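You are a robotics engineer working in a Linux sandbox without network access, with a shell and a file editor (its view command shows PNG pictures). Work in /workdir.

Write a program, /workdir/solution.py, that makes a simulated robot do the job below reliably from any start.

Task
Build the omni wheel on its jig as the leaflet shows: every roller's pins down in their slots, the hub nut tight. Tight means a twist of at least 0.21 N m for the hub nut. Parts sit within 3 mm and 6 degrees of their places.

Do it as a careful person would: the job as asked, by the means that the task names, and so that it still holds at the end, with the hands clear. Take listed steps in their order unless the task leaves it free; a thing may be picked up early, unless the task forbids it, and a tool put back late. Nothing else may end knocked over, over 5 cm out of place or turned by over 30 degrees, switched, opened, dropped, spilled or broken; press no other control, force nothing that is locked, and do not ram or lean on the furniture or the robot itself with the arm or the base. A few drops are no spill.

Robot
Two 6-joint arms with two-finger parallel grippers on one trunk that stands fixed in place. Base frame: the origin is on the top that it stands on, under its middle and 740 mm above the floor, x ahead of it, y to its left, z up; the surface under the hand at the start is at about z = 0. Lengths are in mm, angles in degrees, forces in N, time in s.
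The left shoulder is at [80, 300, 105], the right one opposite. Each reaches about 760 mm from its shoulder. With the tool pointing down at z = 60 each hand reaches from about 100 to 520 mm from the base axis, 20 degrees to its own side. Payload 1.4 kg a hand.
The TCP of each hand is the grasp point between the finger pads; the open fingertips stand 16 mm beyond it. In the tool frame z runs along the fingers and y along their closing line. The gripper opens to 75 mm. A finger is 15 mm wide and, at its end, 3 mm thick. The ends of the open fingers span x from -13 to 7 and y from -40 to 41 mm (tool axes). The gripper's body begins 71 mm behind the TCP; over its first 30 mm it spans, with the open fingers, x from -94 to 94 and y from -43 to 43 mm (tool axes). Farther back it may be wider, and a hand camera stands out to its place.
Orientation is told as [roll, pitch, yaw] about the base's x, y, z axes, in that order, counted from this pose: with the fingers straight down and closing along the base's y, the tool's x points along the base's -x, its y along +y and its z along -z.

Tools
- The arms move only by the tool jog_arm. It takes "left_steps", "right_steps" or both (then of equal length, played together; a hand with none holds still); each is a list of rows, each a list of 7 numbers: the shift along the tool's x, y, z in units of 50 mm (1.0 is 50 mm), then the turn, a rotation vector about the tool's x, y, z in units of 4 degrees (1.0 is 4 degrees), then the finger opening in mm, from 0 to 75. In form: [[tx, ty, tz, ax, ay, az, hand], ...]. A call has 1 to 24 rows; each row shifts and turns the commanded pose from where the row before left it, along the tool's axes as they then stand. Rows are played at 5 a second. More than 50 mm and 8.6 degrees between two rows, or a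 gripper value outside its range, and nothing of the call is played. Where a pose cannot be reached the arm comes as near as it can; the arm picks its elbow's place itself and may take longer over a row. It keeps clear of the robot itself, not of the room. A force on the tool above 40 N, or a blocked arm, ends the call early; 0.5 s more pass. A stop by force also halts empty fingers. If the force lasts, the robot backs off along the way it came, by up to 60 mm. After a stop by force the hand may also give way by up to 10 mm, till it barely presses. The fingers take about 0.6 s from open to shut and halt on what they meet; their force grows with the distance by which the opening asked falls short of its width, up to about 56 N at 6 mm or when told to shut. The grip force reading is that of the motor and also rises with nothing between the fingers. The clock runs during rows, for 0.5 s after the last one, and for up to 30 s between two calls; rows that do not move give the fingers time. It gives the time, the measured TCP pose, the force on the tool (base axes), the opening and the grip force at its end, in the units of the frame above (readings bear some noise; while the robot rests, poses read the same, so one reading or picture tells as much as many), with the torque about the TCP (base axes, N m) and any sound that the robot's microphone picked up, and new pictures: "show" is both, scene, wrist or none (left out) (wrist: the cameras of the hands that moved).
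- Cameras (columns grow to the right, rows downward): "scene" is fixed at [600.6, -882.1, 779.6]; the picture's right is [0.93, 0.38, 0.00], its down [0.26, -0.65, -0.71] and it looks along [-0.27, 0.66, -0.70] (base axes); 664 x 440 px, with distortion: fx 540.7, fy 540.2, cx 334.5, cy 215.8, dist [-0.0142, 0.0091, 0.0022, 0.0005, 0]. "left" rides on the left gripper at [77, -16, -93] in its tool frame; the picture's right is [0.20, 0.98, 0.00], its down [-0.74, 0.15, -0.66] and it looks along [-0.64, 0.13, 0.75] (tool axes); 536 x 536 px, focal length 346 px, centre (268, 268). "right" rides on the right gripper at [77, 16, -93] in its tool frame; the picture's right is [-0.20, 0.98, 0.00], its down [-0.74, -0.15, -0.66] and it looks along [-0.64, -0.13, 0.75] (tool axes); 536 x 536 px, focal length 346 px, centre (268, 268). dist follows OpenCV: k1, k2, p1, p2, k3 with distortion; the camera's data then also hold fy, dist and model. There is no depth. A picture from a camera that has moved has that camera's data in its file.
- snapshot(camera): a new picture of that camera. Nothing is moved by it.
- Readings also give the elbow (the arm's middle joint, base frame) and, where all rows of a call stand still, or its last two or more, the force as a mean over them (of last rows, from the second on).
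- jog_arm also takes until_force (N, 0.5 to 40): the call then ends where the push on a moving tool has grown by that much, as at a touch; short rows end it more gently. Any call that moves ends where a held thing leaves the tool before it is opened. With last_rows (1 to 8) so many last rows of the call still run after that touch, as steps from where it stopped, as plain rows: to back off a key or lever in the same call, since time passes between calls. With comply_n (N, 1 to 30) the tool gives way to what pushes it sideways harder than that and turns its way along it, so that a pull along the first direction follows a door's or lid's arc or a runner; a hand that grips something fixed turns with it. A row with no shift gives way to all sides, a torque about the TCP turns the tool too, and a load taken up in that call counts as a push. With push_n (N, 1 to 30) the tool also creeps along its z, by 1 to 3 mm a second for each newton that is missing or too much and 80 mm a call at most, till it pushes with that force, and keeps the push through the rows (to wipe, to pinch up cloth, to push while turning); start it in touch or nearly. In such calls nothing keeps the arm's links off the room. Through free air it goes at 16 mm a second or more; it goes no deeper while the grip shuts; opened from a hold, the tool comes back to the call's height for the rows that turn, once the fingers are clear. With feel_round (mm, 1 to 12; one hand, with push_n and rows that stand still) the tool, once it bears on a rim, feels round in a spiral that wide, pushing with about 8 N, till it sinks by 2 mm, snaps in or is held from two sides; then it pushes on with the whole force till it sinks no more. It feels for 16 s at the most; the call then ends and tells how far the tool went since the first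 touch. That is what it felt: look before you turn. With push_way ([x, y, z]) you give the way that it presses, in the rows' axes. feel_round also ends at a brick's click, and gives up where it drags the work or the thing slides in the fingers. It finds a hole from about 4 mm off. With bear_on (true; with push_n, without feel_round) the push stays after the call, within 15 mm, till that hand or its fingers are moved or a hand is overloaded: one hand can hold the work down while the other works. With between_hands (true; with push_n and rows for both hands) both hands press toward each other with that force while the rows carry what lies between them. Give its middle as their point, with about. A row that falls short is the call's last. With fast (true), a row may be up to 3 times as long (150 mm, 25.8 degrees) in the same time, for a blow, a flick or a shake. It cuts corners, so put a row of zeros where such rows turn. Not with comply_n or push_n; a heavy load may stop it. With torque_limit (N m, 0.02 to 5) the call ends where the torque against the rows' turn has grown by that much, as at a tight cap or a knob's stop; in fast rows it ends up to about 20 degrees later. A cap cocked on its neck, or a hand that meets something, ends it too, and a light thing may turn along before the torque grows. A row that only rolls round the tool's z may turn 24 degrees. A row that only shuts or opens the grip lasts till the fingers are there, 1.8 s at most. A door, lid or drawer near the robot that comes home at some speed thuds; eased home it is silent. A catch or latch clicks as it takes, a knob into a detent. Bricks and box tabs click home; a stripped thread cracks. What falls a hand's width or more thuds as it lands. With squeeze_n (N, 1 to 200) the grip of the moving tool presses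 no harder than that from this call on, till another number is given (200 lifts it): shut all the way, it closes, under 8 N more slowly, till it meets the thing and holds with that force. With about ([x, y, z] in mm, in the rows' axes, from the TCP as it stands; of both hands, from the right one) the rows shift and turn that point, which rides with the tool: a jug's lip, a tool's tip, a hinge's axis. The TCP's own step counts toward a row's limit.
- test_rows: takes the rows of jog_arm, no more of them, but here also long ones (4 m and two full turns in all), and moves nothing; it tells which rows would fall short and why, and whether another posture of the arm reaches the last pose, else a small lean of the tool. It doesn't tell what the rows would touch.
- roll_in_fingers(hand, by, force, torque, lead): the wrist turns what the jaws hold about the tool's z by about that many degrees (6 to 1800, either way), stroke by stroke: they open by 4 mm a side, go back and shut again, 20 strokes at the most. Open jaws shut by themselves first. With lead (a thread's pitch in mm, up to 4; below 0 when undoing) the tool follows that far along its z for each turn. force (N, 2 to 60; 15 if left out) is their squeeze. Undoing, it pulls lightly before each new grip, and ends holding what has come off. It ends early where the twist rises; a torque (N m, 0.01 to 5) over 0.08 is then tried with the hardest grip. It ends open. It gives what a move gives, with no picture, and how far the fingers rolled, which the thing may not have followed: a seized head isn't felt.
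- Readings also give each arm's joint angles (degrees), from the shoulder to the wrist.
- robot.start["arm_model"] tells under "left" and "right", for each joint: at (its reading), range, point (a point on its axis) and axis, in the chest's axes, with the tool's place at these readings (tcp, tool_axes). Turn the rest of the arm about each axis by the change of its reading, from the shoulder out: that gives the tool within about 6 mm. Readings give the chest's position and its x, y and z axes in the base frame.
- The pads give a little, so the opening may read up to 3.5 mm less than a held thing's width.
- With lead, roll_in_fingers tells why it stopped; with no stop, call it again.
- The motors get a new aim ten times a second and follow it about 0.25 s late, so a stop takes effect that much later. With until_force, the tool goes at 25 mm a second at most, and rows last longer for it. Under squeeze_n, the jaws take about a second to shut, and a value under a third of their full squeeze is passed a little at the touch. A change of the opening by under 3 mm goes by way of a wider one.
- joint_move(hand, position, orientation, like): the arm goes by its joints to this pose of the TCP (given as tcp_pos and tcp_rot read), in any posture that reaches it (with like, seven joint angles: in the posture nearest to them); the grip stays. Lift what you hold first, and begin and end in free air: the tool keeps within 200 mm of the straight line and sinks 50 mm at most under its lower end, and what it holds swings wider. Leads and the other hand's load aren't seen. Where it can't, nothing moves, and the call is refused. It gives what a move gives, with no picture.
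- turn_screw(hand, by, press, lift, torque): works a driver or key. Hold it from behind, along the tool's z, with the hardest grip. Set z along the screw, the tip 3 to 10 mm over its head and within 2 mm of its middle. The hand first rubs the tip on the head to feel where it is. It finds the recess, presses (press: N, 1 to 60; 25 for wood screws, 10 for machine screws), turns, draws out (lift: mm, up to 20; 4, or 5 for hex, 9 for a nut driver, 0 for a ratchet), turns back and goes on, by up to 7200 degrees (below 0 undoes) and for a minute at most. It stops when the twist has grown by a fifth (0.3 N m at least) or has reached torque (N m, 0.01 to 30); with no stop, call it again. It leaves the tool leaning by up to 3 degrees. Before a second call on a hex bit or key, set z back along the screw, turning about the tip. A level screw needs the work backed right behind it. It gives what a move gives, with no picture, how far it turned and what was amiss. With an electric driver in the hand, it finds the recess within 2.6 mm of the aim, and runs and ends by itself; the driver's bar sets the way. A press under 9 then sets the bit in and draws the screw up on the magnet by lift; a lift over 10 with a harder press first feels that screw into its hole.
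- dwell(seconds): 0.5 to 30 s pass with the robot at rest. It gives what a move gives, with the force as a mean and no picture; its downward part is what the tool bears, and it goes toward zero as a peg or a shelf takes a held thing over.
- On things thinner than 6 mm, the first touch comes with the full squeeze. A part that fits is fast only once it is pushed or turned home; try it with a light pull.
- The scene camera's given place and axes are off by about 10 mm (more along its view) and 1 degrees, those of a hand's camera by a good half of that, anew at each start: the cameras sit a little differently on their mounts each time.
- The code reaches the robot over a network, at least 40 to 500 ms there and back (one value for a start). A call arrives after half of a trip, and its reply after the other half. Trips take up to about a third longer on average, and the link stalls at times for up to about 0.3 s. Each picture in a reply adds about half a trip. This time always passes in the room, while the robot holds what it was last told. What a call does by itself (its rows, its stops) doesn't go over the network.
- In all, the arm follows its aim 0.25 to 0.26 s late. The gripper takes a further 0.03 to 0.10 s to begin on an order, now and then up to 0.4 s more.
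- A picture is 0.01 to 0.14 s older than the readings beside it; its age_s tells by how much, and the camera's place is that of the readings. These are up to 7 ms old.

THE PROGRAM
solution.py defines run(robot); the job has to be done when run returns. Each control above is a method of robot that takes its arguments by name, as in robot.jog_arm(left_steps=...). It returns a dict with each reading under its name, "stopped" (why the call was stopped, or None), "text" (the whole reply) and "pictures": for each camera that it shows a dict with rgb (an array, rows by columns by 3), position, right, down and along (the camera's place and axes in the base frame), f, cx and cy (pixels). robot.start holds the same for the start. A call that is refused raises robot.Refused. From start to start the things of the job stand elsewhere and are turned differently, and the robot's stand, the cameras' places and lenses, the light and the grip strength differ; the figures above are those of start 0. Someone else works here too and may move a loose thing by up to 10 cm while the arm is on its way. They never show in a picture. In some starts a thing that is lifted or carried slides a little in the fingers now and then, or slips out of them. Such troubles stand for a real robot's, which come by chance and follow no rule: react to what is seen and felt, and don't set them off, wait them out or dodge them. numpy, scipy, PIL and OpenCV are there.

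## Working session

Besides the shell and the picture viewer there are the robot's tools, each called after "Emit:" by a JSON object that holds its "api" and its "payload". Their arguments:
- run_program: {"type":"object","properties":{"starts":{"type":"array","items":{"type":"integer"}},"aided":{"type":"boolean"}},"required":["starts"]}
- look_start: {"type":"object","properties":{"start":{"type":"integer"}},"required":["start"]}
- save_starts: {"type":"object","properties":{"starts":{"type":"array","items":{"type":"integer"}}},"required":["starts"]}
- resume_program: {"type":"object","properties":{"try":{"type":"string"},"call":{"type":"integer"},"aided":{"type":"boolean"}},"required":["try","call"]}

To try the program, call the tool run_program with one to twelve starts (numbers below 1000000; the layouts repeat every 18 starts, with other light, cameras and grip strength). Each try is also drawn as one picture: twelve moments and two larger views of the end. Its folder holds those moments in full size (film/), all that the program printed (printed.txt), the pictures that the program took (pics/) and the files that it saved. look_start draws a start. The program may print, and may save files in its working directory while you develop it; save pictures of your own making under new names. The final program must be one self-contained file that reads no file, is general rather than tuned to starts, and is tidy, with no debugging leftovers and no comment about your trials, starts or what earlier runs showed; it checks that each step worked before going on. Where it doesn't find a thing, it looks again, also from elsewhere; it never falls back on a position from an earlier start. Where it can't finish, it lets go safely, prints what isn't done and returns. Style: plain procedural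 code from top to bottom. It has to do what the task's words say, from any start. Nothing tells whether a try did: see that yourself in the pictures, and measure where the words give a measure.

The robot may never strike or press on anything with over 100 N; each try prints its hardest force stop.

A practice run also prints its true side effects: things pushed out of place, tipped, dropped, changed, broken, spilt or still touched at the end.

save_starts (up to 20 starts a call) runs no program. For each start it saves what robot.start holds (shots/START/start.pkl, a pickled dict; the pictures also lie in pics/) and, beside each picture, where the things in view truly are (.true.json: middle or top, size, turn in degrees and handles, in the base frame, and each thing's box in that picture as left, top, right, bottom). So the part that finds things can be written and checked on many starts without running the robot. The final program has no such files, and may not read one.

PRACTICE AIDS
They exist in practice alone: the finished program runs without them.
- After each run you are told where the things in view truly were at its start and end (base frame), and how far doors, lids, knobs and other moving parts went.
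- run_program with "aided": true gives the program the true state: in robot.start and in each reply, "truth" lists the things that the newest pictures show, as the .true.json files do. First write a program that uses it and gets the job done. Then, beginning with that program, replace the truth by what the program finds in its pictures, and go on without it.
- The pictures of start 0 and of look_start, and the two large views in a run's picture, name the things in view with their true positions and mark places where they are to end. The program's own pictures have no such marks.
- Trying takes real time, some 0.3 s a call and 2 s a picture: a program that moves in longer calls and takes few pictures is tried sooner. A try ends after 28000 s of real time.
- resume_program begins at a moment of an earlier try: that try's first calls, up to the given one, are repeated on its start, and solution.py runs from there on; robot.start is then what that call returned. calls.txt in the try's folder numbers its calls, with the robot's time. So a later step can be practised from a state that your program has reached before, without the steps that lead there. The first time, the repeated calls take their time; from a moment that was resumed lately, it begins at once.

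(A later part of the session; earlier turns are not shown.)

Emit:
{"api": "run_program", "payload": {"starts": [295,360,361,362,363,365,367,369,371,374,375,376]}}

```text
start 295: the program ran to its end; ended at 1159 s after 536 calls; force stops 0; side effects: none; picture: runs/050_start295/film.png
truly, at the start (base frame, mm): middle spoke plate middle [549.0, 195.0, 16.0], turned -116.0 degrees; cover plate middle [280.0, -105.0, 10.0], turned -159.0 degrees; roller middle [421.0, 345.0, 16.0], turned -138.0 degrees; roller middle [387.0, 314.0, 16.0], turned -138.0 degrees; roller middle [353.0, 283.0, 16.0], turned -138.0 degrees; roller middle [319.0, 252.0, 16.0], turned -138.0 degrees; roller middle [285.0, 221.0, 16.0], turned -138.0 degrees; roller middle [242.0, 52.0, 16.0], turned -146.0 degrees; roller middle [204.0, 26.0, 16.0], turned -146.0 degrees; roller middle [166.0, 0.0, 16.0], turned -146.0 degrees; roller middle [128.0, -26.0, 16.0], turned -146.0 degrees; roller middle [90.0, -52.0, 16.0], turned -146.0 degrees; hub nut middle [6.0, -103.0, 8.0], turned 21.0 degrees; roller holder middle [353.0, 283.0, 9.0], turned -138.0 degrees; wheel hub middle [383.0, 114.0, 72.0], turned -135.0 degrees; leaflet middle [526.0, -152.0, 133.0], turned -134.0 degrees
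truly, at the end (base frame, mm): middle spoke plate middle [382.0, 113.0, 70.0], turned -139.0 degrees; cover plate middle [381.0, 112.0, 88.0], turned -139.0 degrees; roller middle [345.0, 81.0, 51.0], turned -139.0 degrees; roller middle [340.0, 138.0, 51.0], turned 149.0 degrees; roller middle [424.0, 87.0, 75.0], turned -31.0 degrees; roller middle [333.0, 109.0, 75.0], turned -175.0 degrees; roller middle [419.0, 145.0, 75.0], turned -139.0 degrees; roller middle [431.0, 117.0, 51.0], turned -175.0 degrees; roller middle [401.0, 68.0, 51.0], turned -67.0 degrees; roller middle [370.0, 65.0, 75.0], turned -103.0 degrees; roller middle [393.0, 161.0, 51.0], turned -103.0 degrees; roller middle [363.0, 158.0, 75.0], turned -67.0 degrees; hub nut middle [382.0, 113.0, 105.0], turned 7.0 degrees; roller holder middle [353.0, 284.0, 9.0], turned -138.0 degrees; leaflet middle [526.0, -152.0, 133.0], turned -134.0 degrees; wheel hub middle [383.0, 114.0, 72.0], turned -139.0 degrees
The wheel is built; the nut took a twist of 0.48 N m.

start 360: the program ran to its end; ended at 1009 s after 526 calls; force stops 0; side effects: none; picture: runs/050_start360/film.png
truly, at the start (base frame, mm): middle spoke plate middle [311.0, -1.0, 16.0], turned 127.0 degrees; cover plate middle [575.0, -194.0, 10.0], turned -48.0 degrees; roller middle [183.0, -127.0, 16.0], turned -47.0 degrees; roller middle [215.0, -161.0, 16.0], turned -47.0 degrees; roller middle [246.0, -195.0, 16.0], turned -47.0 degrees; roller middle [277.0, -229.0, 16.0], turned -47.0 degrees; roller middle [308.0, -262.0, 16.0], turned -47.0 degrees; roller middle [463.0, -328.0, 16.0], turned -32.0 degrees; roller middle [502.0, -352.0, 16.0], turned -32.0 degrees; roller middle [541.0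, -376.0, 16.0], turned -32.0 degrees; roller middle [580.0, -400.0, 16.0], turned -32.0 degrees; roller middle [619.0, -425.0, 16.0], turned -32.0 degrees; hub nut middle [614.0, -293.0, 8.0], turned 165.0 degrees; wheel hub middle [416.0, -147.0, 72.0], turned -45.0 degrees; roller holder middle [541.0, -376.0, 9.0], turned -32.0 degrees; roller holder middle [246.0, -195.0, 9.0], turned -47.0 degrees
truly, at the end (base frame, mm): middle spoke plate middle [417.0, -149.0, 70.0], turned 95.0 degrees; cover plate middle [418.0, -150.0, 88.0], turned -49.0 degrees; roller middle [413.0, -100.0, 51.0], turned -85.0 degrees; roller middle [449.0, -186.0, 51.0], turned -49.0 degrees; roller middle [421.0, -198.0, 75.0], turned -85.0 degrees; roller middle [392.0, -191.0, 51.0], turned -121.0 degrees; roller middle [369.0, -137.0, 51.0], turned -13.0 degrees; roller middle [385.0, -112.0, 75.0], turned -49.0 degrees; roller middle [464.0, -160.0, 75.0], turned -13.0 degrees; roller middle [372.0, -168.0, 75.0], turned -157.0 degrees; roller middle [442.0, -107.0, 75.0], turned 59.0 degrees; hub nut middle [417.0, -148.0, 105.0], turned 149.0 degrees; leaflet middle [582.0, 113.0, 133.0], turned -42.0 degrees; roller holder middle [246.0, -196.0, 9.0], turned -47.0 degrees
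The wheel is built; the nut took a twist of 0.50 N m.

start 361: the program ran to its end; ended at 937 s after 514 calls; force stops 0; side effects: none; picture: runs/050_start361/film.png
truly, at the start (base frame, mm): middle spoke plate middle [366.0, 158.0, 16.0], turned 132.0 degrees; cover plate middle [449.0, -333.0, 10.0], turned -2.0 degrees; roller middle [160.0, 67.0, 16.0], turned -93.0 degrees; roller middle [158.0, 21.0, 16.0], turned -93.0 degrees; roller middle [156.0, -25.0, 16.0], turned -93.0 degrees; roller middle [154.0, -71.0, 16.0], turned -93.0 degrees; roller middle [152.0, -117.0, 16.0], turned -93.0 degrees; roller middle [287.0, -324.0, 16.0], turned -86.0 degrees; roller middle [290.0, -370.0, 16.0], turned -86.0 degrees; roller middle [293.0, -416.0, 16.0], turned -86.0 degrees; roller middle [296.0, -462.0, 16.0], turned -86.0 degrees; roller middle [298.0, -507.0, 16.0], turned -86.0 degrees; hub nut middle [414.0, -501.0, 8.0], turned -162.0 degrees; wheel hub middle [340.0, -199.0, 72.0], turned -90.0 degrees; roller holder middle [293.0, -416.0, 9.0], turned -86.0 degrees; leaflet middle [621.0, -227.0, 133.0], turned -90.0 degrees
truly, at the end (base frame, mm): middle spoke plate middle [340.0, -200.0, 70.0], turned -20.0 degrees; cover plate middle [341.0, -199.0, 88.0], turned 52.0 degrees; roller middle [342.0, -152.0, 75.0], turned -92.0 degrees; roller middle [294.0, -184.0, 75.0], turned 160.0 degrees; roller middle [386.0, -217.0, 51.0], turned -20.0 degrees; roller middle [310.0, -239.0, 75.0], turned -128.0 degrees; roller middle [367.0, -241.0, 75.0], turned -56.0 degrees; roller middle [387.0, -187.0, 75.0], turned 16.0 degrees; roller middle [293.0, -214.0, 51.0], turned 16.0 degrees; roller middle [338.0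, -249.0, 51.0], turned -92.0 degrees; roller middle [370.0, -162.0, 51.0], turned -128.0 degrees; hub nut middle [340.0, -200.0, 105.0], turned -160.0 degrees; roller holder middle [293.0, -416.0, 9.0], turned -86.0 degrees; roller holder middle [156.0, -27.0, 9.0], turned -93.0 degrees
The wheel is built; the nut took a twist of 0.52 N m.

start 362: the program ran to its end; ended at 1107 s after 538 calls; force stops 0; side effects: none; picture: runs/050_start362/film.png
truly, at the start (base frame, mm): middle spoke plate middle [606.0, 301.0, 16.0], turned -8.0 degrees; cover plate middle [315.0, 1.0, 10.0], turned -1.0 degrees; roller middle [555.0, 461.0, 16.0], turned -156.0 degrees; roller middle [513.0, 442.0, 16.0], turned -156.0 degrees; roller middle [471.0, 423.0, 16.0], turned -156.0 degrees; roller middle [429.0, 404.0, 16.0], turned -156.0 degrees; roller middle [387.0, 385.0, 16.0], turned -156.0 degrees; roller middle [266.0, 144.0, 16.0], turned -165.0 degrees; roller middle [221.0, 133.0, 16.0], turned -165.0 degrees; roller middle [177.0, 121.0, 16.0], turned -165.0 degrees; roller middle [132.0, 109.0, 16.0], turned -165.0 degrees; roller middle [88.0, 97.0, 16.0], turned -165.0 degrees; hub nut middle [345.0, -170.0, 8.0], turned 57.0 degrees; wheel hub middle [383.0, 185.0, 72.0], turned -135.0 degrees; roller holder middle [471.0, 423.0, 9.0], turned -156.0 degrees; roller holder middle [177.0, 121.0, 9.0], turned -165.0 degrees
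truly, at the end (base frame, mm): middle spoke plate middle [381.0, 184.0, 70.0], turned 7.0 degrees; cover plate middle [382.0, 183.0, 88.0], turned -65.0 degrees; roller middle [417.0, 217.0, 75.0], turned 43.0 degrees; roller middle [346.0, 151.0, 51.0], turned -138.0 degrees; roller middle [361.0, 228.0, 75.0], turned -65.0 degrees; roller middle [333.0, 178.0, 75.0], turned -173.0 degrees; roller middle [402.0, 140.0, 51.0], turned -65.0 degrees; roller middle [339.0, 208.0, 51.0], turned -29.0 degrees; roller middle [430.0, 190.0, 51.0], turned -173.0 degrees; roller middle [424.0, 160.0, 75.0], turned -28.0 degrees; roller middle [372.0, 136.0, 75.0], turned -101.0 degrees; hub nut middle [382.0, 184.0, 105.0], turned 15.0 degrees; leaflet middle [582.0, -36.0, 133.0], turned -133.0 degrees; roller holder middle [472.0, 423.0, 9.0], turned -156.0 degrees; roller holder middle [176.0, 120.0, 9.0], turned -165.0 degrees
The wheel is built; the nut took a twist of 0.55 N m.

start 363: the program ran to its end; ended at 558 s after 299 calls; force stops 0; side effects: none; picture: runs/050_start363/film.png
truly, at the start (base frame, mm): middle spoke plate middle [674.0, 277.0, 16.0], turned -129.0 degrees; cover plate middle [299.0, -38.0, 10.0], turned 24.0 degrees; roller middle [421.0, 325.0, 16.0], turned -145.0 degrees; roller middle [384.0, 298.0, 16.0], turned -145.0 degrees; roller middle [346.0, 272.0, 16.0], turned -145.0 degrees; roller middle [309.0, 245.0, 16.0], turned -145.0 degrees; roller middle [271.0, 219.0, 16.0], turned -145.0 degrees; roller middle [227.0, 163.0, 16.0], turned -133.0 degrees; roller middle [196.0, 129.0, 16.0], turned -133.0 degrees; roller middle [165.0, 96.0, 16.0], turned -133.0 degrees; roller middle [133.0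, 62.0, 16.0], turned -133.0 degrees; roller middle [102.0, 28.0, 16.0], turned -133.0 degrees; hub nut middle [77.0, -89.0, 8.0], turned -26.0 degrees; roller holder middle [346.0, 272.0, 9.0], turned -145.0 degrees; wheel hub middle [383.0, 114.0, 72.0], turned -135.0 degrees; roller holder middle [165.0, 96.0, 9.0], turned -133.0 degrees
truly, at the end (base frame, mm): middle spoke plate middle [685.0, 294.0, 16.0], turned -112.0 degrees; cover plate middle [299.0, -38.0, 10.0], turned 24.0 degrees; roller middle [421.0, 325.0, 16.0], turned -145.0 degrees; roller middle [384.0, 298.0, 16.0], turned -145.0 degrees; roller middle [430.0, 121.0, 51.0], turned -171.0 degrees; roller middle [309.0, 245.0, 16.0], turned -145.0 degrees; roller middle [347.0, 78.0, 51.0], turned -134.0 degrees; roller middle [227.0, 163.0, 16.0], turned -133.0 degrees; roller middle [338.0, 135.0, 51.0], turned 153.0 degrees; roller middle [389.0, 161.0, 51.0], turned -99.0 degrees; roller middle [404.0, 69.0, 51.0], turned -63.0 degrees; roller middle [102.0, 28.0, 16.0], turned -133.0 degrees; hub nut middle [77.0, -89.0, 8.0], turned -26.0 degrees; roller holder middle [346.0, 272.0, 9.0], turned -145.0 degrees; roller holder middle [165.0, 96.0, 9.0], turned -133.0 degrees; wheel hub middle [383.0, 114.0, 72.0], turned -135.0 degrees
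Not finished: the middle plate is out of reach or does not go down. Still to mount: 5 rollers and both plates; the nut is not tight.

start 365: the program ran to its end; ended at 1331 s after 655 calls; force stops 0; side effects: none; picture: runs/050_start365/film.png
truly, at the start (base frame, mm): middle spoke plate middle [729.0, 2.0, 16.0], turned 104.0 degrees; cover plate middle [202.0, -130.0, 10.0], turned 166.0 degrees; roller middle [606.0, 126.0, 16.0], turned 174.0 degrees; roller middle [560.0, 131.0, 16.0], turned 174.0 degrees; roller middle [514.0, 136.0, 16.0], turned 174.0 degrees; roller middle [469.0, 141.0, 16.0], turned 174.0 degrees; roller middle [423.0, 147.0, 16.0], turned 174.0 degrees; roller middle [297.0, 15.0, 16.0], turned -173.0 degrees; roller middle [252.0, 9.0, 16.0], turned -173.0 degrees; roller middle [206.0, 3.0, 16.0], turned -173.0 degrees; roller middle [160.0, -2.0, 16.0], turned -173.0 degrees; roller middle [115.0, -8.0, 16.0], turned -173.0 degrees; hub nut middle [65.0, 81.0, 8.0], turned 48.0 degrees; leaflet middle [355.0, -348.0, 133.0], turned -173.0 degrees; wheel hub middle [401.0, -40.0, 72.0], turned 180.0 degrees; roller holder middle [514.0, 136.0, 9.0], turned 174.0 degrees
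truly, at the end (base frame, mm): middle spoke plate middle [400.0, -40.0, 70.0], turned 105.0 degrees; cover plate middle [399.0, -40.0, 88.0], turned 177.0 degrees; roller middle [413.0, -87.0, 75.0], turned -75.0 degrees; roller middle [363.0, -9.0, 75.0], turned 141.0 degrees; roller middle [418.0, 5.0, 75.0], turned -111.0 degrees; roller middle [388.0, 7.0, 51.0], turned -75.0 degrees; roller middle [351.0, -37.0, 51.0], turned 178.0 degrees; roller middle [449.0, -43.0, 75.0], turned 177.0 degrees; roller middle [359.0, -66.0, 75.0], turned -147.0 degrees; roller middle [383.0, -86.0, 51.0], turned 69.0 degrees; roller middle [438.0, -71.0, 51.0], turned 141.0 degrees; hub nut middle [400.0, -40.0, 105.0], turned -89.0 degrees; leaflet middle [355.0, -348.0, 133.0], turned -173.0 degrees; wheel hub middle [401.0, -40.0, 72.0], turned 177.0 degrees; roller holder middle [206.0, 4.0, 9.0], turned -173.0 degrees; roller holder middle [514.0, 136.0, 9.0], turned 173.0 degrees
The wheel is built; the nut took a twist of 0.46 N m.

start 367: the program ran to its end; ended at 1252 s after 632 calls; force stops 0; side effects: none; picture: runs/050_start367/film.png
truly, at the start (base frame, mm): middle spoke plate middle [549.0, 195.0, 16.0], turned -116.0 degrees; cover plate middle [280.0, -105.0, 10.0], turned -159.0 degrees; roller middle [421.0, 345.0, 16.0], turned -138.0 degrees; roller middle [387.0, 314.0, 16.0], turned -138.0 degrees; roller middle [353.0, 283.0, 16.0], turned -138.0 degrees; roller middle [319.0, 252.0, 16.0], turned -138.0 degrees; roller middle [285.0, 221.0, 16.0], turned -138.0 degrees; roller middle [242.0, 52.0, 16.0], turned -146.0 degrees; roller middle [204.0, 26.0, 16.0], turned -146.0 degrees; roller middle [166.0,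 0.0, 16.0], turned -146.0 degrees; roller middle [128.0, -26.0, 16.0], turned -146.0 degrees; roller middle [90.0, -52.0, 16.0], turned -146.0 degrees; hub nut middle [6.0, -103.0, 8.0], turned 21.0 degrees; roller holder middle [353.0, 283.0, 9.0], turned -138.0 degrees; wheel hub middle [383.0, 114.0, 72.0], turned -135.0 degrees; leaflet middle [526.0, -152.0, 133.0], turned -134.0 degrees
truly, at the end (base frame, mm): middle spoke plate middle [382.0, 113.0, 70.0], turned -65.0 degrees; cover plate middle [381.0, 112.0, 88.0], turned -137.0 degrees; roller middle [392.0, 161.0, 51.0], turned -101.0 degrees; roller middle [339.0, 137.0, 51.0], turned 150.0 degrees; roller middle [362.0, 157.0, 75.0], turned -66.0 degrees; roller middle [424.0, 89.0, 75.0], turned -29.0 degrees; roller middle [333.0, 107.0, 75.0], turned -174.0 degrees; roller middle [431.0, 118.0, 51.0], turned -174.0 degrees; roller middle [418.0, 146.0, 75.0], turned -137.0 degrees; roller middle [345.0, 80.0, 51.0], turned 42.0 degrees; roller middle [372.0, 65.0, 75.0], turned -101.0 degrees; roller middle [402.0, 69.0, 51.0], turned 115.0 degrees; hub nut middle [382.0, 113.0, 105.0], turned -9.0 degrees; roller holder middle [354.0, 285.0, 9.0], turned -138.0 degrees; leaflet middle [526.0, -152.0, 133.0], turned -134.0 degrees; roller holder middle [166.0, 1.0, 9.0], turned -146.0 degrees
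The wheel is built; the nut took a twist of 0.50 N m.

start 369: the program ran to its end; ended at 1080 s after 507 calls; force stops 0; side effects: none; picture: runs/050_start369/film.png
truly, at the start (base frame, mm): middle spoke plate middle [224.0, -14.0, 16.0], turned 70.0 degrees; cover plate middle [485.0, -267.0, 10.0], turned -45.0 degrees; roller middle [29.0, -96.0, 16.0], turned -36.0 degrees; roller middle [66.0, -123.0, 16.0], turned -36.0 degrees; roller middle [104.0, -151.0, 16.0], turned -36.0 degrees; roller middle [141.0, -178.0, 16.0], turned -36.0 degrees; roller middle [178.0, -205.0, 16.0], turned -36.0 degrees; roller middle [317.0, -327.0, 16.0], turned -35.0 degrees; roller middle [355.0, -353.0, 16.0], turned -35.0 degrees; roller middle [393.0, -379.0, 16.0], turned -35.0 degrees; roller middle [431.0, -405.0, 16.0], turned -35.0 degrees; roller middle [468.0, -431.0, 16.0], turned -35.0 degrees; hub nut middle [568.0, -393.0, 8.0], turned 131.0 degrees; roller holder middle [393.0, -379.0, 9.0], turned -35.0 degrees; wheel hub middle [345.0, -147.0, 72.0], turned -45.0 degrees; roller holder middle [104.0, -151.0, 9.0], turned -36.0 degrees
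truly, at the end (base frame, mm): middle spoke plate middle [347.0, -149.0, 70.0], turned 23.0 degrees; cover plate middle [347.0, -150.0, 88.0], turned -49.0 degrees; roller middle [342.0, -100.0, 51.0], turned -85.0 degrees; roller middle [351.0, -197.0, 75.0], turned -85.0 degrees; roller middle [372.0, -107.0, 75.0], turned 59.0 degrees; roller middle [395.0, -160.0, 75.0], turned 167.0 degrees; roller middle [302.0, -168.0, 75.0], turned 23.0 degrees; roller middle [315.0, -112.0, 75.0], turned -49.0 degrees; roller middle [299.0, -137.0, 51.0], turned -13.0 degrees; roller middle [321.0, -191.0, 51.0], turned -121.0 degrees; roller middle [379.0, -186.0, 51.0], turned -49.0 degrees; roller middle [392.0, -130.0, 51.0], turned 23.0 degrees; hub nut middle [346.0, -148.0, 105.0], turned 128.0 degrees; leaflet middle [578.0, 6.0, 133.0], turned -47.0 degrees; roller holder middle [104.0, -151.0, 9.0], turned -36.0 degrees; wheel hub middle [346.0, -147.0, 72.0], turned -49.0 degrees
The wheel is built; the nut took a twist of 0.47 N m.

start 371: the program ran to its end; ended at 1095 s after 506 calls; force stops 0; side effects: none; picture: runs/050_start371/film.png
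truly, at the start (base frame, mm): middle spoke plate middle [317.0, 79.0, 16.0], turned -59.0 degrees; cover plate middle [549.0, -252.0, 10.0], turned -8.0 degrees; roller middle [88.0, 39.0, 16.0], turned -44.0 degrees; roller middle [121.0, 7.0, 16.0], turned -44.0 degrees; roller middle [154.0, -25.0, 16.0], turned -44.0 degrees; roller middle [187.0, -57.0, 16.0], turned -44.0 degrees; roller middle [220.0, -89.0, 16.0], turned -44.0 degrees; roller middle [364.0, -275.0, 16.0], turned -44.0 degrees; roller middle [397.0, -306.0, 16.0], turned -44.0 degrees; roller middle [430.0, -338.0, 16.0], turned -44.0 degrees; roller middle [464.0, -370.0, 16.0], turned -44.0 degrees; roller middle [497.0, -401.0, 16.0], turned -44.0 degrees; hub nut middle [500.0, -62.0, 8.0], turned -52.0 degrees; roller holder middle [430.0, -338.0, 9.0], turned -44.0 degrees; wheel hub middle [381.0, -112.0, 72.0], turned -45.0 degrees; roller holder middle [154.0, -25.0, 9.0], turned -44.0 degrees
truly, at the end (base frame, mm): middle spoke plate middle [382.0, -113.0, 70.0], turned -119.0 degrees; cover plate middle [383.0, -113.0, 88.0], turned 25.0 degrees; roller middle [406.0, -71.0, 75.0], turned 61.0 degrees; roller middle [429.0, -124.0, 75.0], turned -11.0 degrees; roller middle [349.0, -77.0, 75.0], turned -47.0 degrees; roller middle [334.0, -104.0, 51.0], turned -11.0 degrees; roller middle [376.0, -65.0, 51.0], turned -83.0 degrees; roller middle [426.0, -93.0, 51.0], turned 25.0 degrees; roller middle [415.0, -150.0, 51.0], turned -47.0 degrees; roller middle [337.0, -133.0, 75.0], turned 25.0 degrees; roller middle [358.0, -156.0, 51.0], turned -119.0 degrees; roller middle [387.0, -162.0, 75.0], turned -83.0 degrees; hub nut middle [382.0, -113.0, 105.0], turned -39.0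 degrees; roller holder middle [154.0, -25.0, 9.0], turned -44.0 degrees; wheel hub middle [381.0, -112.0, 72.0], turned -47.0 degrees; leaflet middle [628.0, 63.0, 133.0], turned -41.0 degrees
The wheel is built; the nut took a twist of 0.51 N m.

start 374: the program ran to its end; ended at 1065 s after 503 calls; force stops 0; side effects: none; picture: runs/050_start374/film.png
truly, at the start (base frame, mm): middle spoke plate middle [257.0, -5.0, 16.0], turned -32.0 degrees; cover plate middle [566.0, -294.0, 10.0], turned -54.0 degrees; roller middle [82.0, -70.0, 16.0], turned -38.0 degrees; roller middle [118.0, -99.0, 16.0], turned -38.0 degrees; roller middle [154.0, -127.0, 16.0], turned -38.0 degrees; roller middle [190.0, -155.0, 16.0], turned -38.0 degrees; roller middle [226.0, -184.0, 16.0], turned -38.0 degrees; roller middle [386.0, -321.0, 16.0], turned -40.0 degrees; roller middle [421.0, -351.0, 16.0], turned -40.0 degrees; roller middle [457.0, -380.0, 16.0], turned -40.0 degrees; roller middle [492.0, -410.0, 16.0], turned -40.0 degrees; roller middle [527.0, -439.0, 16.0], turned -40.0 degrees; hub nut middle [212.0, -404.0, 8.0], turned 154.0 degrees; roller holder middle [456.0, -380.0, 9.0], turned -40.0 degrees; wheel hub middle [345.0, -218.0, 72.0], turned -45.0 degrees; roller holder middle [154.0, -127.0, 9.0], turned -38.0 degrees
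truly, at the end (base frame, mm): middle spoke plate middle [347.0, -219.0, 70.0], turned -47.0 degrees; cover plate middle [346.0, -218.0, 88.0], turned 97.0 degrees; roller middle [371.0, -176.0, 75.0], turned -120.0 degrees; roller middle [314.0, -183.0, 75.0], turned -47.0 degrees; roller middle [302.0, -239.0, 75.0], turned -155.0 degrees; roller middle [352.0, -268.0, 75.0], turned -83.0 degrees; roller middle [394.0, -229.0, 75.0], turned -11.0 degrees; roller middle [391.0, -199.0, 51.0], turned -155.0 degrees; roller middle [341.0, -171.0, 51.0], turned -83.0 degrees; roller middle [299.0, -210.0, 51.0], turned -11.0 degrees; roller middle [380.0, -255.0, 51.0], turned -47.0 degrees; roller middle [323.0, -262.0, 51.0], turned 61.0 degrees; hub nut middle [346.0, -219.0, 105.0], turned -133.0 degrees; roller holder middle [155.0, -128.0, 9.0], turned -38.0 degrees; wheel hub middle [345.0, -218.0, 72.0], turned -47.0 degrees
The wheel is built; the nut took a twist of 0.51 N m.

start 375: the program ran to its end; ended at 1080 s after 565 calls; force stops 0; side effects: none; picture: runs/050_start375/film.png
truly, at the start (base frame, mm): middle spoke plate middle [232.0, 141.0, 16.0], turned 35.0 degrees; cover plate middle [481.0, 142.0, 10.0], turned 95.0 degrees; roller middle [199.0, -67.0, 16.0], turned -22.0 degrees; roller middle [241.0, -84.0, 16.0], turned -22.0 degrees; roller middle [284.0, -101.0, 16.0], turned -22.0 degrees; roller middle [327.0, -119.0, 16.0], turned -22.0 degrees; roller middle [369.0, -136.0, 16.0], turned -22.0 degrees; roller middle [467.0, -136.0, 16.0], turned 11.0 degrees; roller middle [512.0, -127.0, 16.0], turned 11.0 degrees; roller middle [557.0, -119.0, 16.0], turned 11.0 degrees; roller middle [603.0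, -110.0, 16.0], turned 11.0 degrees; roller middle [648.0, -101.0, 16.0], turned 11.0 degrees; hub nut middle [742.0, 240.0, 8.0], turned -52.0 degrees; leaflet middle [400.0, 355.0, 133.0], turned -3.0 degrees; wheel hub middle [399.0, 40.0, 72.0], turned 0.0 degrees; roller holder middle [284.0, -101.0, 9.0], turned -22.0 degrees
truly, at the end (base frame, mm): middle spoke plate middle [400.0, 40.0, 70.0], turned 70.0 degrees; cover plate middle [400.0, 41.0, 88.0], turned 69.0 degrees; roller middle [417.0, 86.0, 51.0], turned 70.0 degrees; roller middle [387.0, 87.0, 75.0], turned 105.0 degrees; roller middle [449.0, 38.0, 51.0], turned -2.0 degrees; roller middle [413.0, -7.0, 51.0], turned -74.0 degrees; roller middle [359.0, 13.0, 51.0], turned 34.0 degrees; roller middle [362.0, 70.0, 51.0], turned -38.0 degrees; roller middle [438.0, 10.0, 75.0], turned -39.0 degrees; roller middle [382.0, -6.0, 75.0], turned 69.0 degrees; roller middle [351.0, 42.0, 75.0], turned 177.0 degrees; roller middle [441.0, 67.0, 75.0], turned 33.0 degrees; hub nut middle [400.0, 40.0, 105.0], turned -142.0 degrees; leaflet middle [400.0, 355.0, 133.0], turned -3.0 degrees; wheel hub middle [399.0, 40.0, 72.0], turned -2.0 degrees; roller holder middle [284.0, -102.0, 9.0], turned -22.0 degrees
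The wheel is built; the nut took a twist of 0.46 N m.

start 376: the program ran to its end; ended at 1080 s after 574 calls; force stops 0; side effects: none; picture: runs/050_start376/film.png
truly, at the start (base frame, mm): middle spoke plate middle [341.0, -1.0, 16.0], turned -60.0 degrees; cover plate middle [565.0, -299.0, 10.0], turned -46.0 degrees; roller middle [116.0, -162.0, 16.0], turned -12.0 degrees; roller middle [161.0, -171.0, 16.0], turned -12.0 degrees; roller middle [206.0, -180.0, 16.0], turned -12.0 degrees; roller middle [251.0, -190.0, 16.0], turned -12.0 degrees; roller middle [296.0, -199.0, 16.0], turned -12.0 degrees; roller middle [353.0, -298.0, 16.0], turned -61.0 degrees; roller middle [375.0, -338.0, 16.0], turned -61.0 degrees; roller middle [397.0, -378.0, 16.0], turned -61.0 degrees; roller middle [420.0, -418.0, 16.0], turned -61.0 degrees; roller middle [442.0, -458.0, 16.0], turned -61.0 degrees; hub nut middle [777.0, -272.0, 8.0], turned -158.0 degrees; roller holder middle [397.0, -378.0, 9.0], turned -61.0 degrees; wheel hub middle [416.0, -147.0, 72.0], turned -45.0 degrees; roller holder middle [206.0, -180.0, 9.0], turned -12.0 degrees
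truly, at the end (base frame, mm): middle spoke plate middle [417.0, -149.0, 70.0], turned -49.0 degrees; cover plate middle [418.0, -150.0, 88.0], turned -49.0 degrees; roller middle [442.0, -107.0, 75.0], turned 59.0 degrees; roller middle [464.0, -160.0, 75.0], turned 167.0 degrees; roller middle [413.0, -100.0, 51.0], turned -85.0 degrees; roller middle [392.0, -190.0, 51.0], turned -121.0 degrees; roller middle [422.0, -197.0, 75.0], turned -85.0 degrees; roller middle [385.0, -112.0, 75.0], turned -49.0 degrees; roller middle [369.0, -138.0, 51.0], turned -13.0 degrees; roller middle [372.0, -168.0, 75.0], turned -157.0 degrees; roller middle [462.0, -129.0, 51.0], turned -157.0 degrees; roller middle [449.0, -186.0, 51.0], turned -49.0 degrees; hub nut middle [417.0, -149.0, 105.0], turned -172.0 degrees; roller holder middle [398.0, -379.0, 9.0], turned -61.0 degrees; roller holder middle [208.0, -180.0, 9.0], turned -12.0 degrees; wheel hub middle [416.0, -147.0, 72.0], turned -49.0 degrees
The wheel is built; the nut took a twist of 0.46 N m.
```

```bash
cd /workdir; md5sum solution.py runs/050_start363/solution.py; grep -c -i "DBG\|open(" solution.py; ls runs | grep -E "^(049|050)"; tail -3 runs/050_start363/calls.txt; python3 - <<'E'
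import glob,os
from PIL import Image,ImageDraw
fs=sorted(glob.glob('runs/050_start363/pics/*.png'))[-40:]
print([os.path.basename(f) for f in fs])
def sheet(fs,name):
    W=320;cols=5;rows=(len(fs)+cols-1)//cols
    S=Image.new('RGB',(W*cols,W*rows))
    for i,f in enumerate(fs):
        im=Image.open(f).convert('RGB');im.thumbnail((W,W));d=ImageDraw.Draw(im);d.rectangle((0,0,110,14),fill='black');d.text((2,1),os.path.basename(f),fill='yellow')
        S.paste(im,((i%cols)*W,(i//cols)*W))
    S.save(name)
sheet(fs[:20],'w/a.png');sheet(fs[20:],'w/b.png')
E
```

```text
74c52cf8a24a825fe146c7b0565a6b69  solution.py
74c52cf8a24a825fe146c7b0565a6b69  runs/050_start363/solution.py
0
050_start295
050_start360
050_start361
050_start362
050_start363
050_start365
050_start367
050_start369
050_start371
050_start374
050_start375
050_start376
297 551.4 s snapshot
298 557.1 s jog_arm
299 557.9 s jog_arm
['212_left.png', '214_left.png', '218_scene.png', '220_left.png', '222_left.png', '226_left.png', '230_left.png', '232_left.png', '234_left.png', '240_left.png', '245_left.png', '247_left.png', '249_left.png', '251_left.png', '254_left.png', '257_scene.png', '259_left.png', '261_left.png', '267_left.png', '270_left.png', '273_left.png', '275_left.png', '281_left.png', '285_left.png', '288_left.png', '290_left.png', '292_left.png', '294_left.png', '297_scene.png', '299_left.png', '301_left.png', '309_left.png', '312_left.png', '315_left.png', '317_left.png', '323_left.png', '327_left.png', '329_left.png', '332_left.png', '334_left.png']
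```

View /workdir/w/a.png

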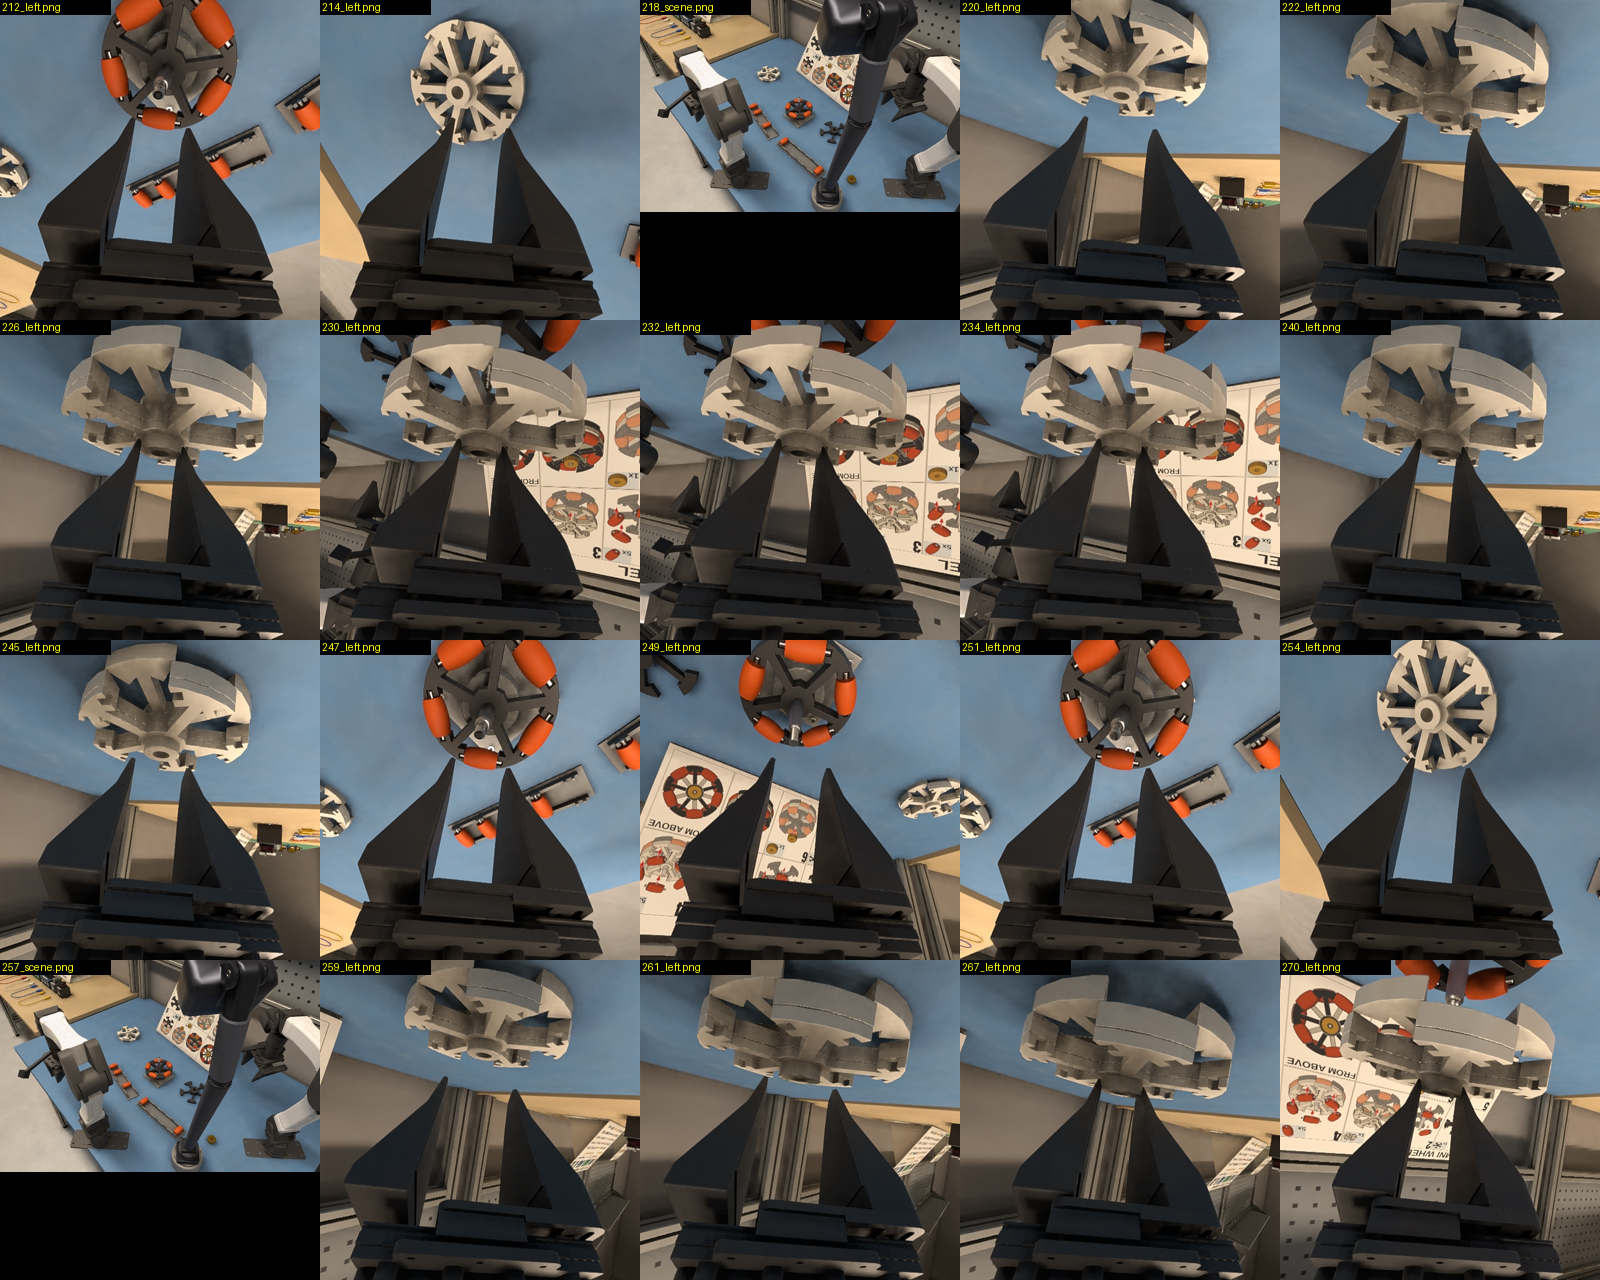

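View /workdir/w/b.png

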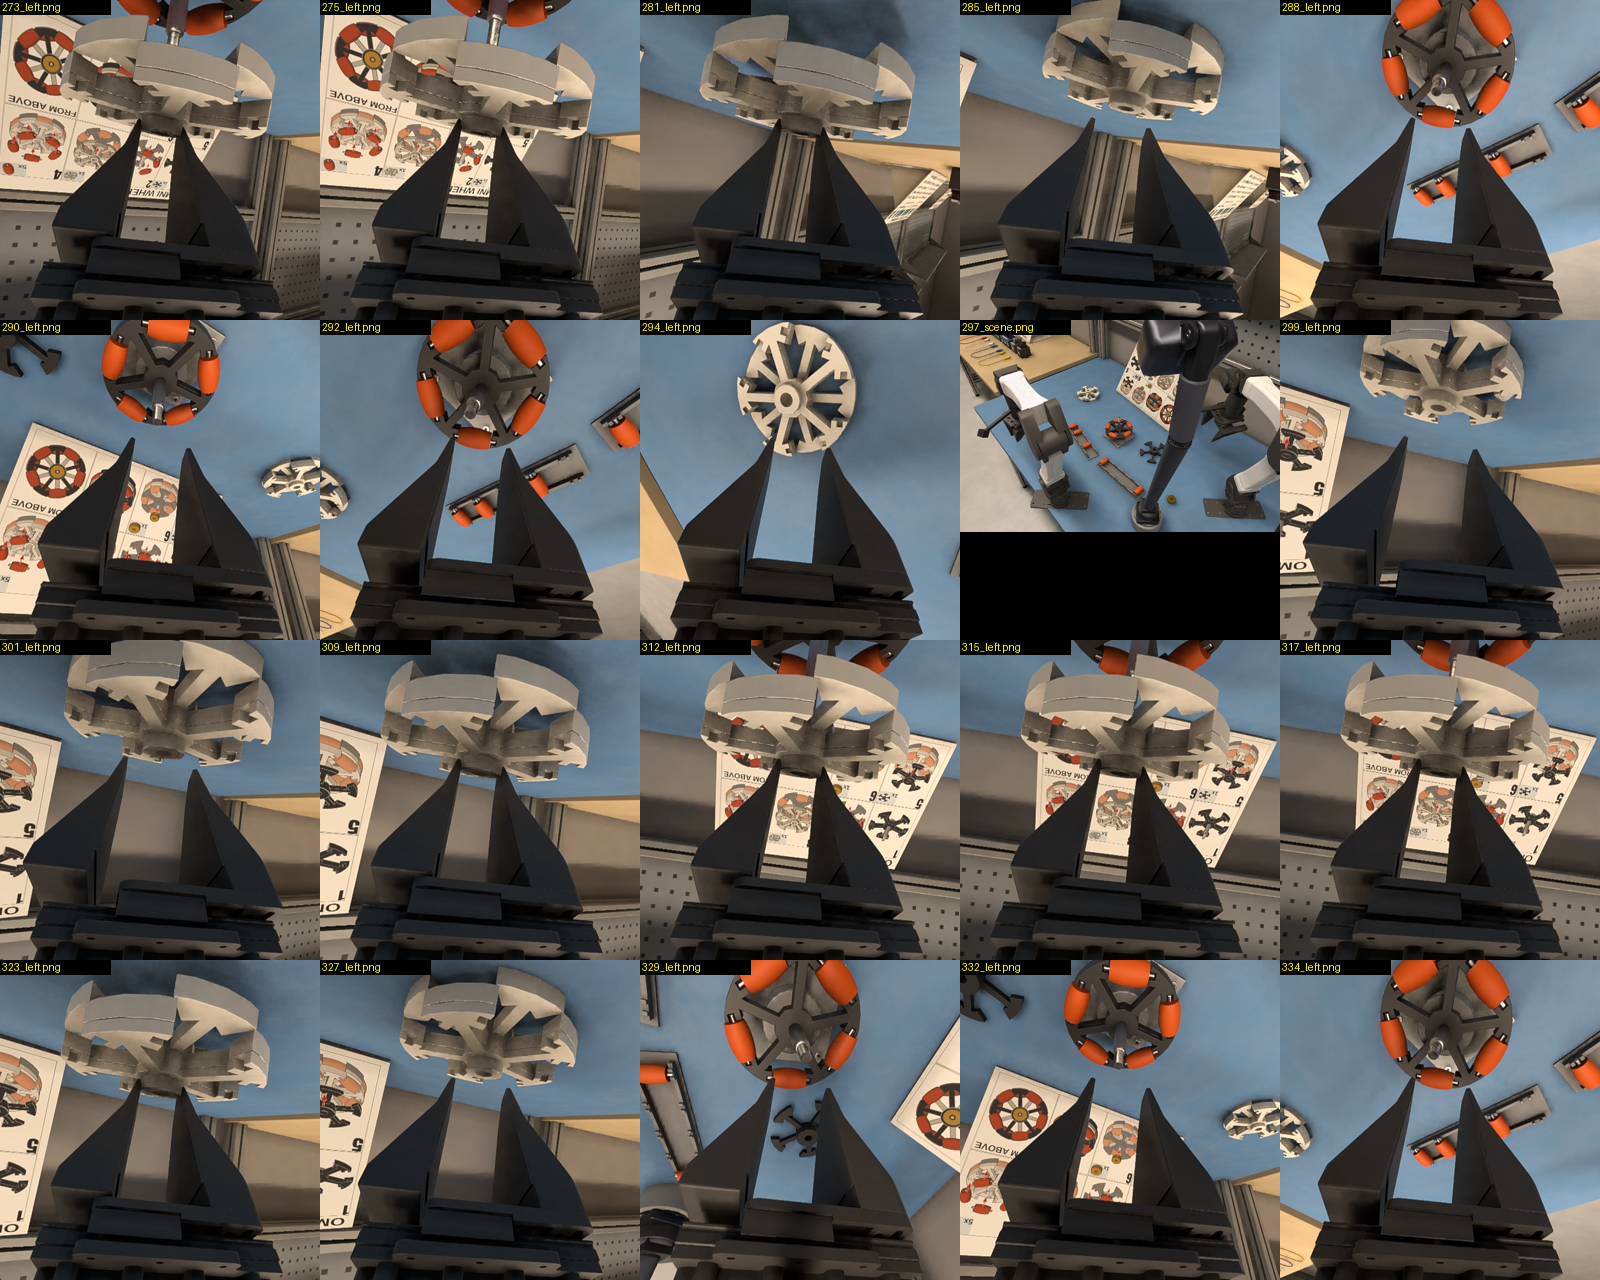

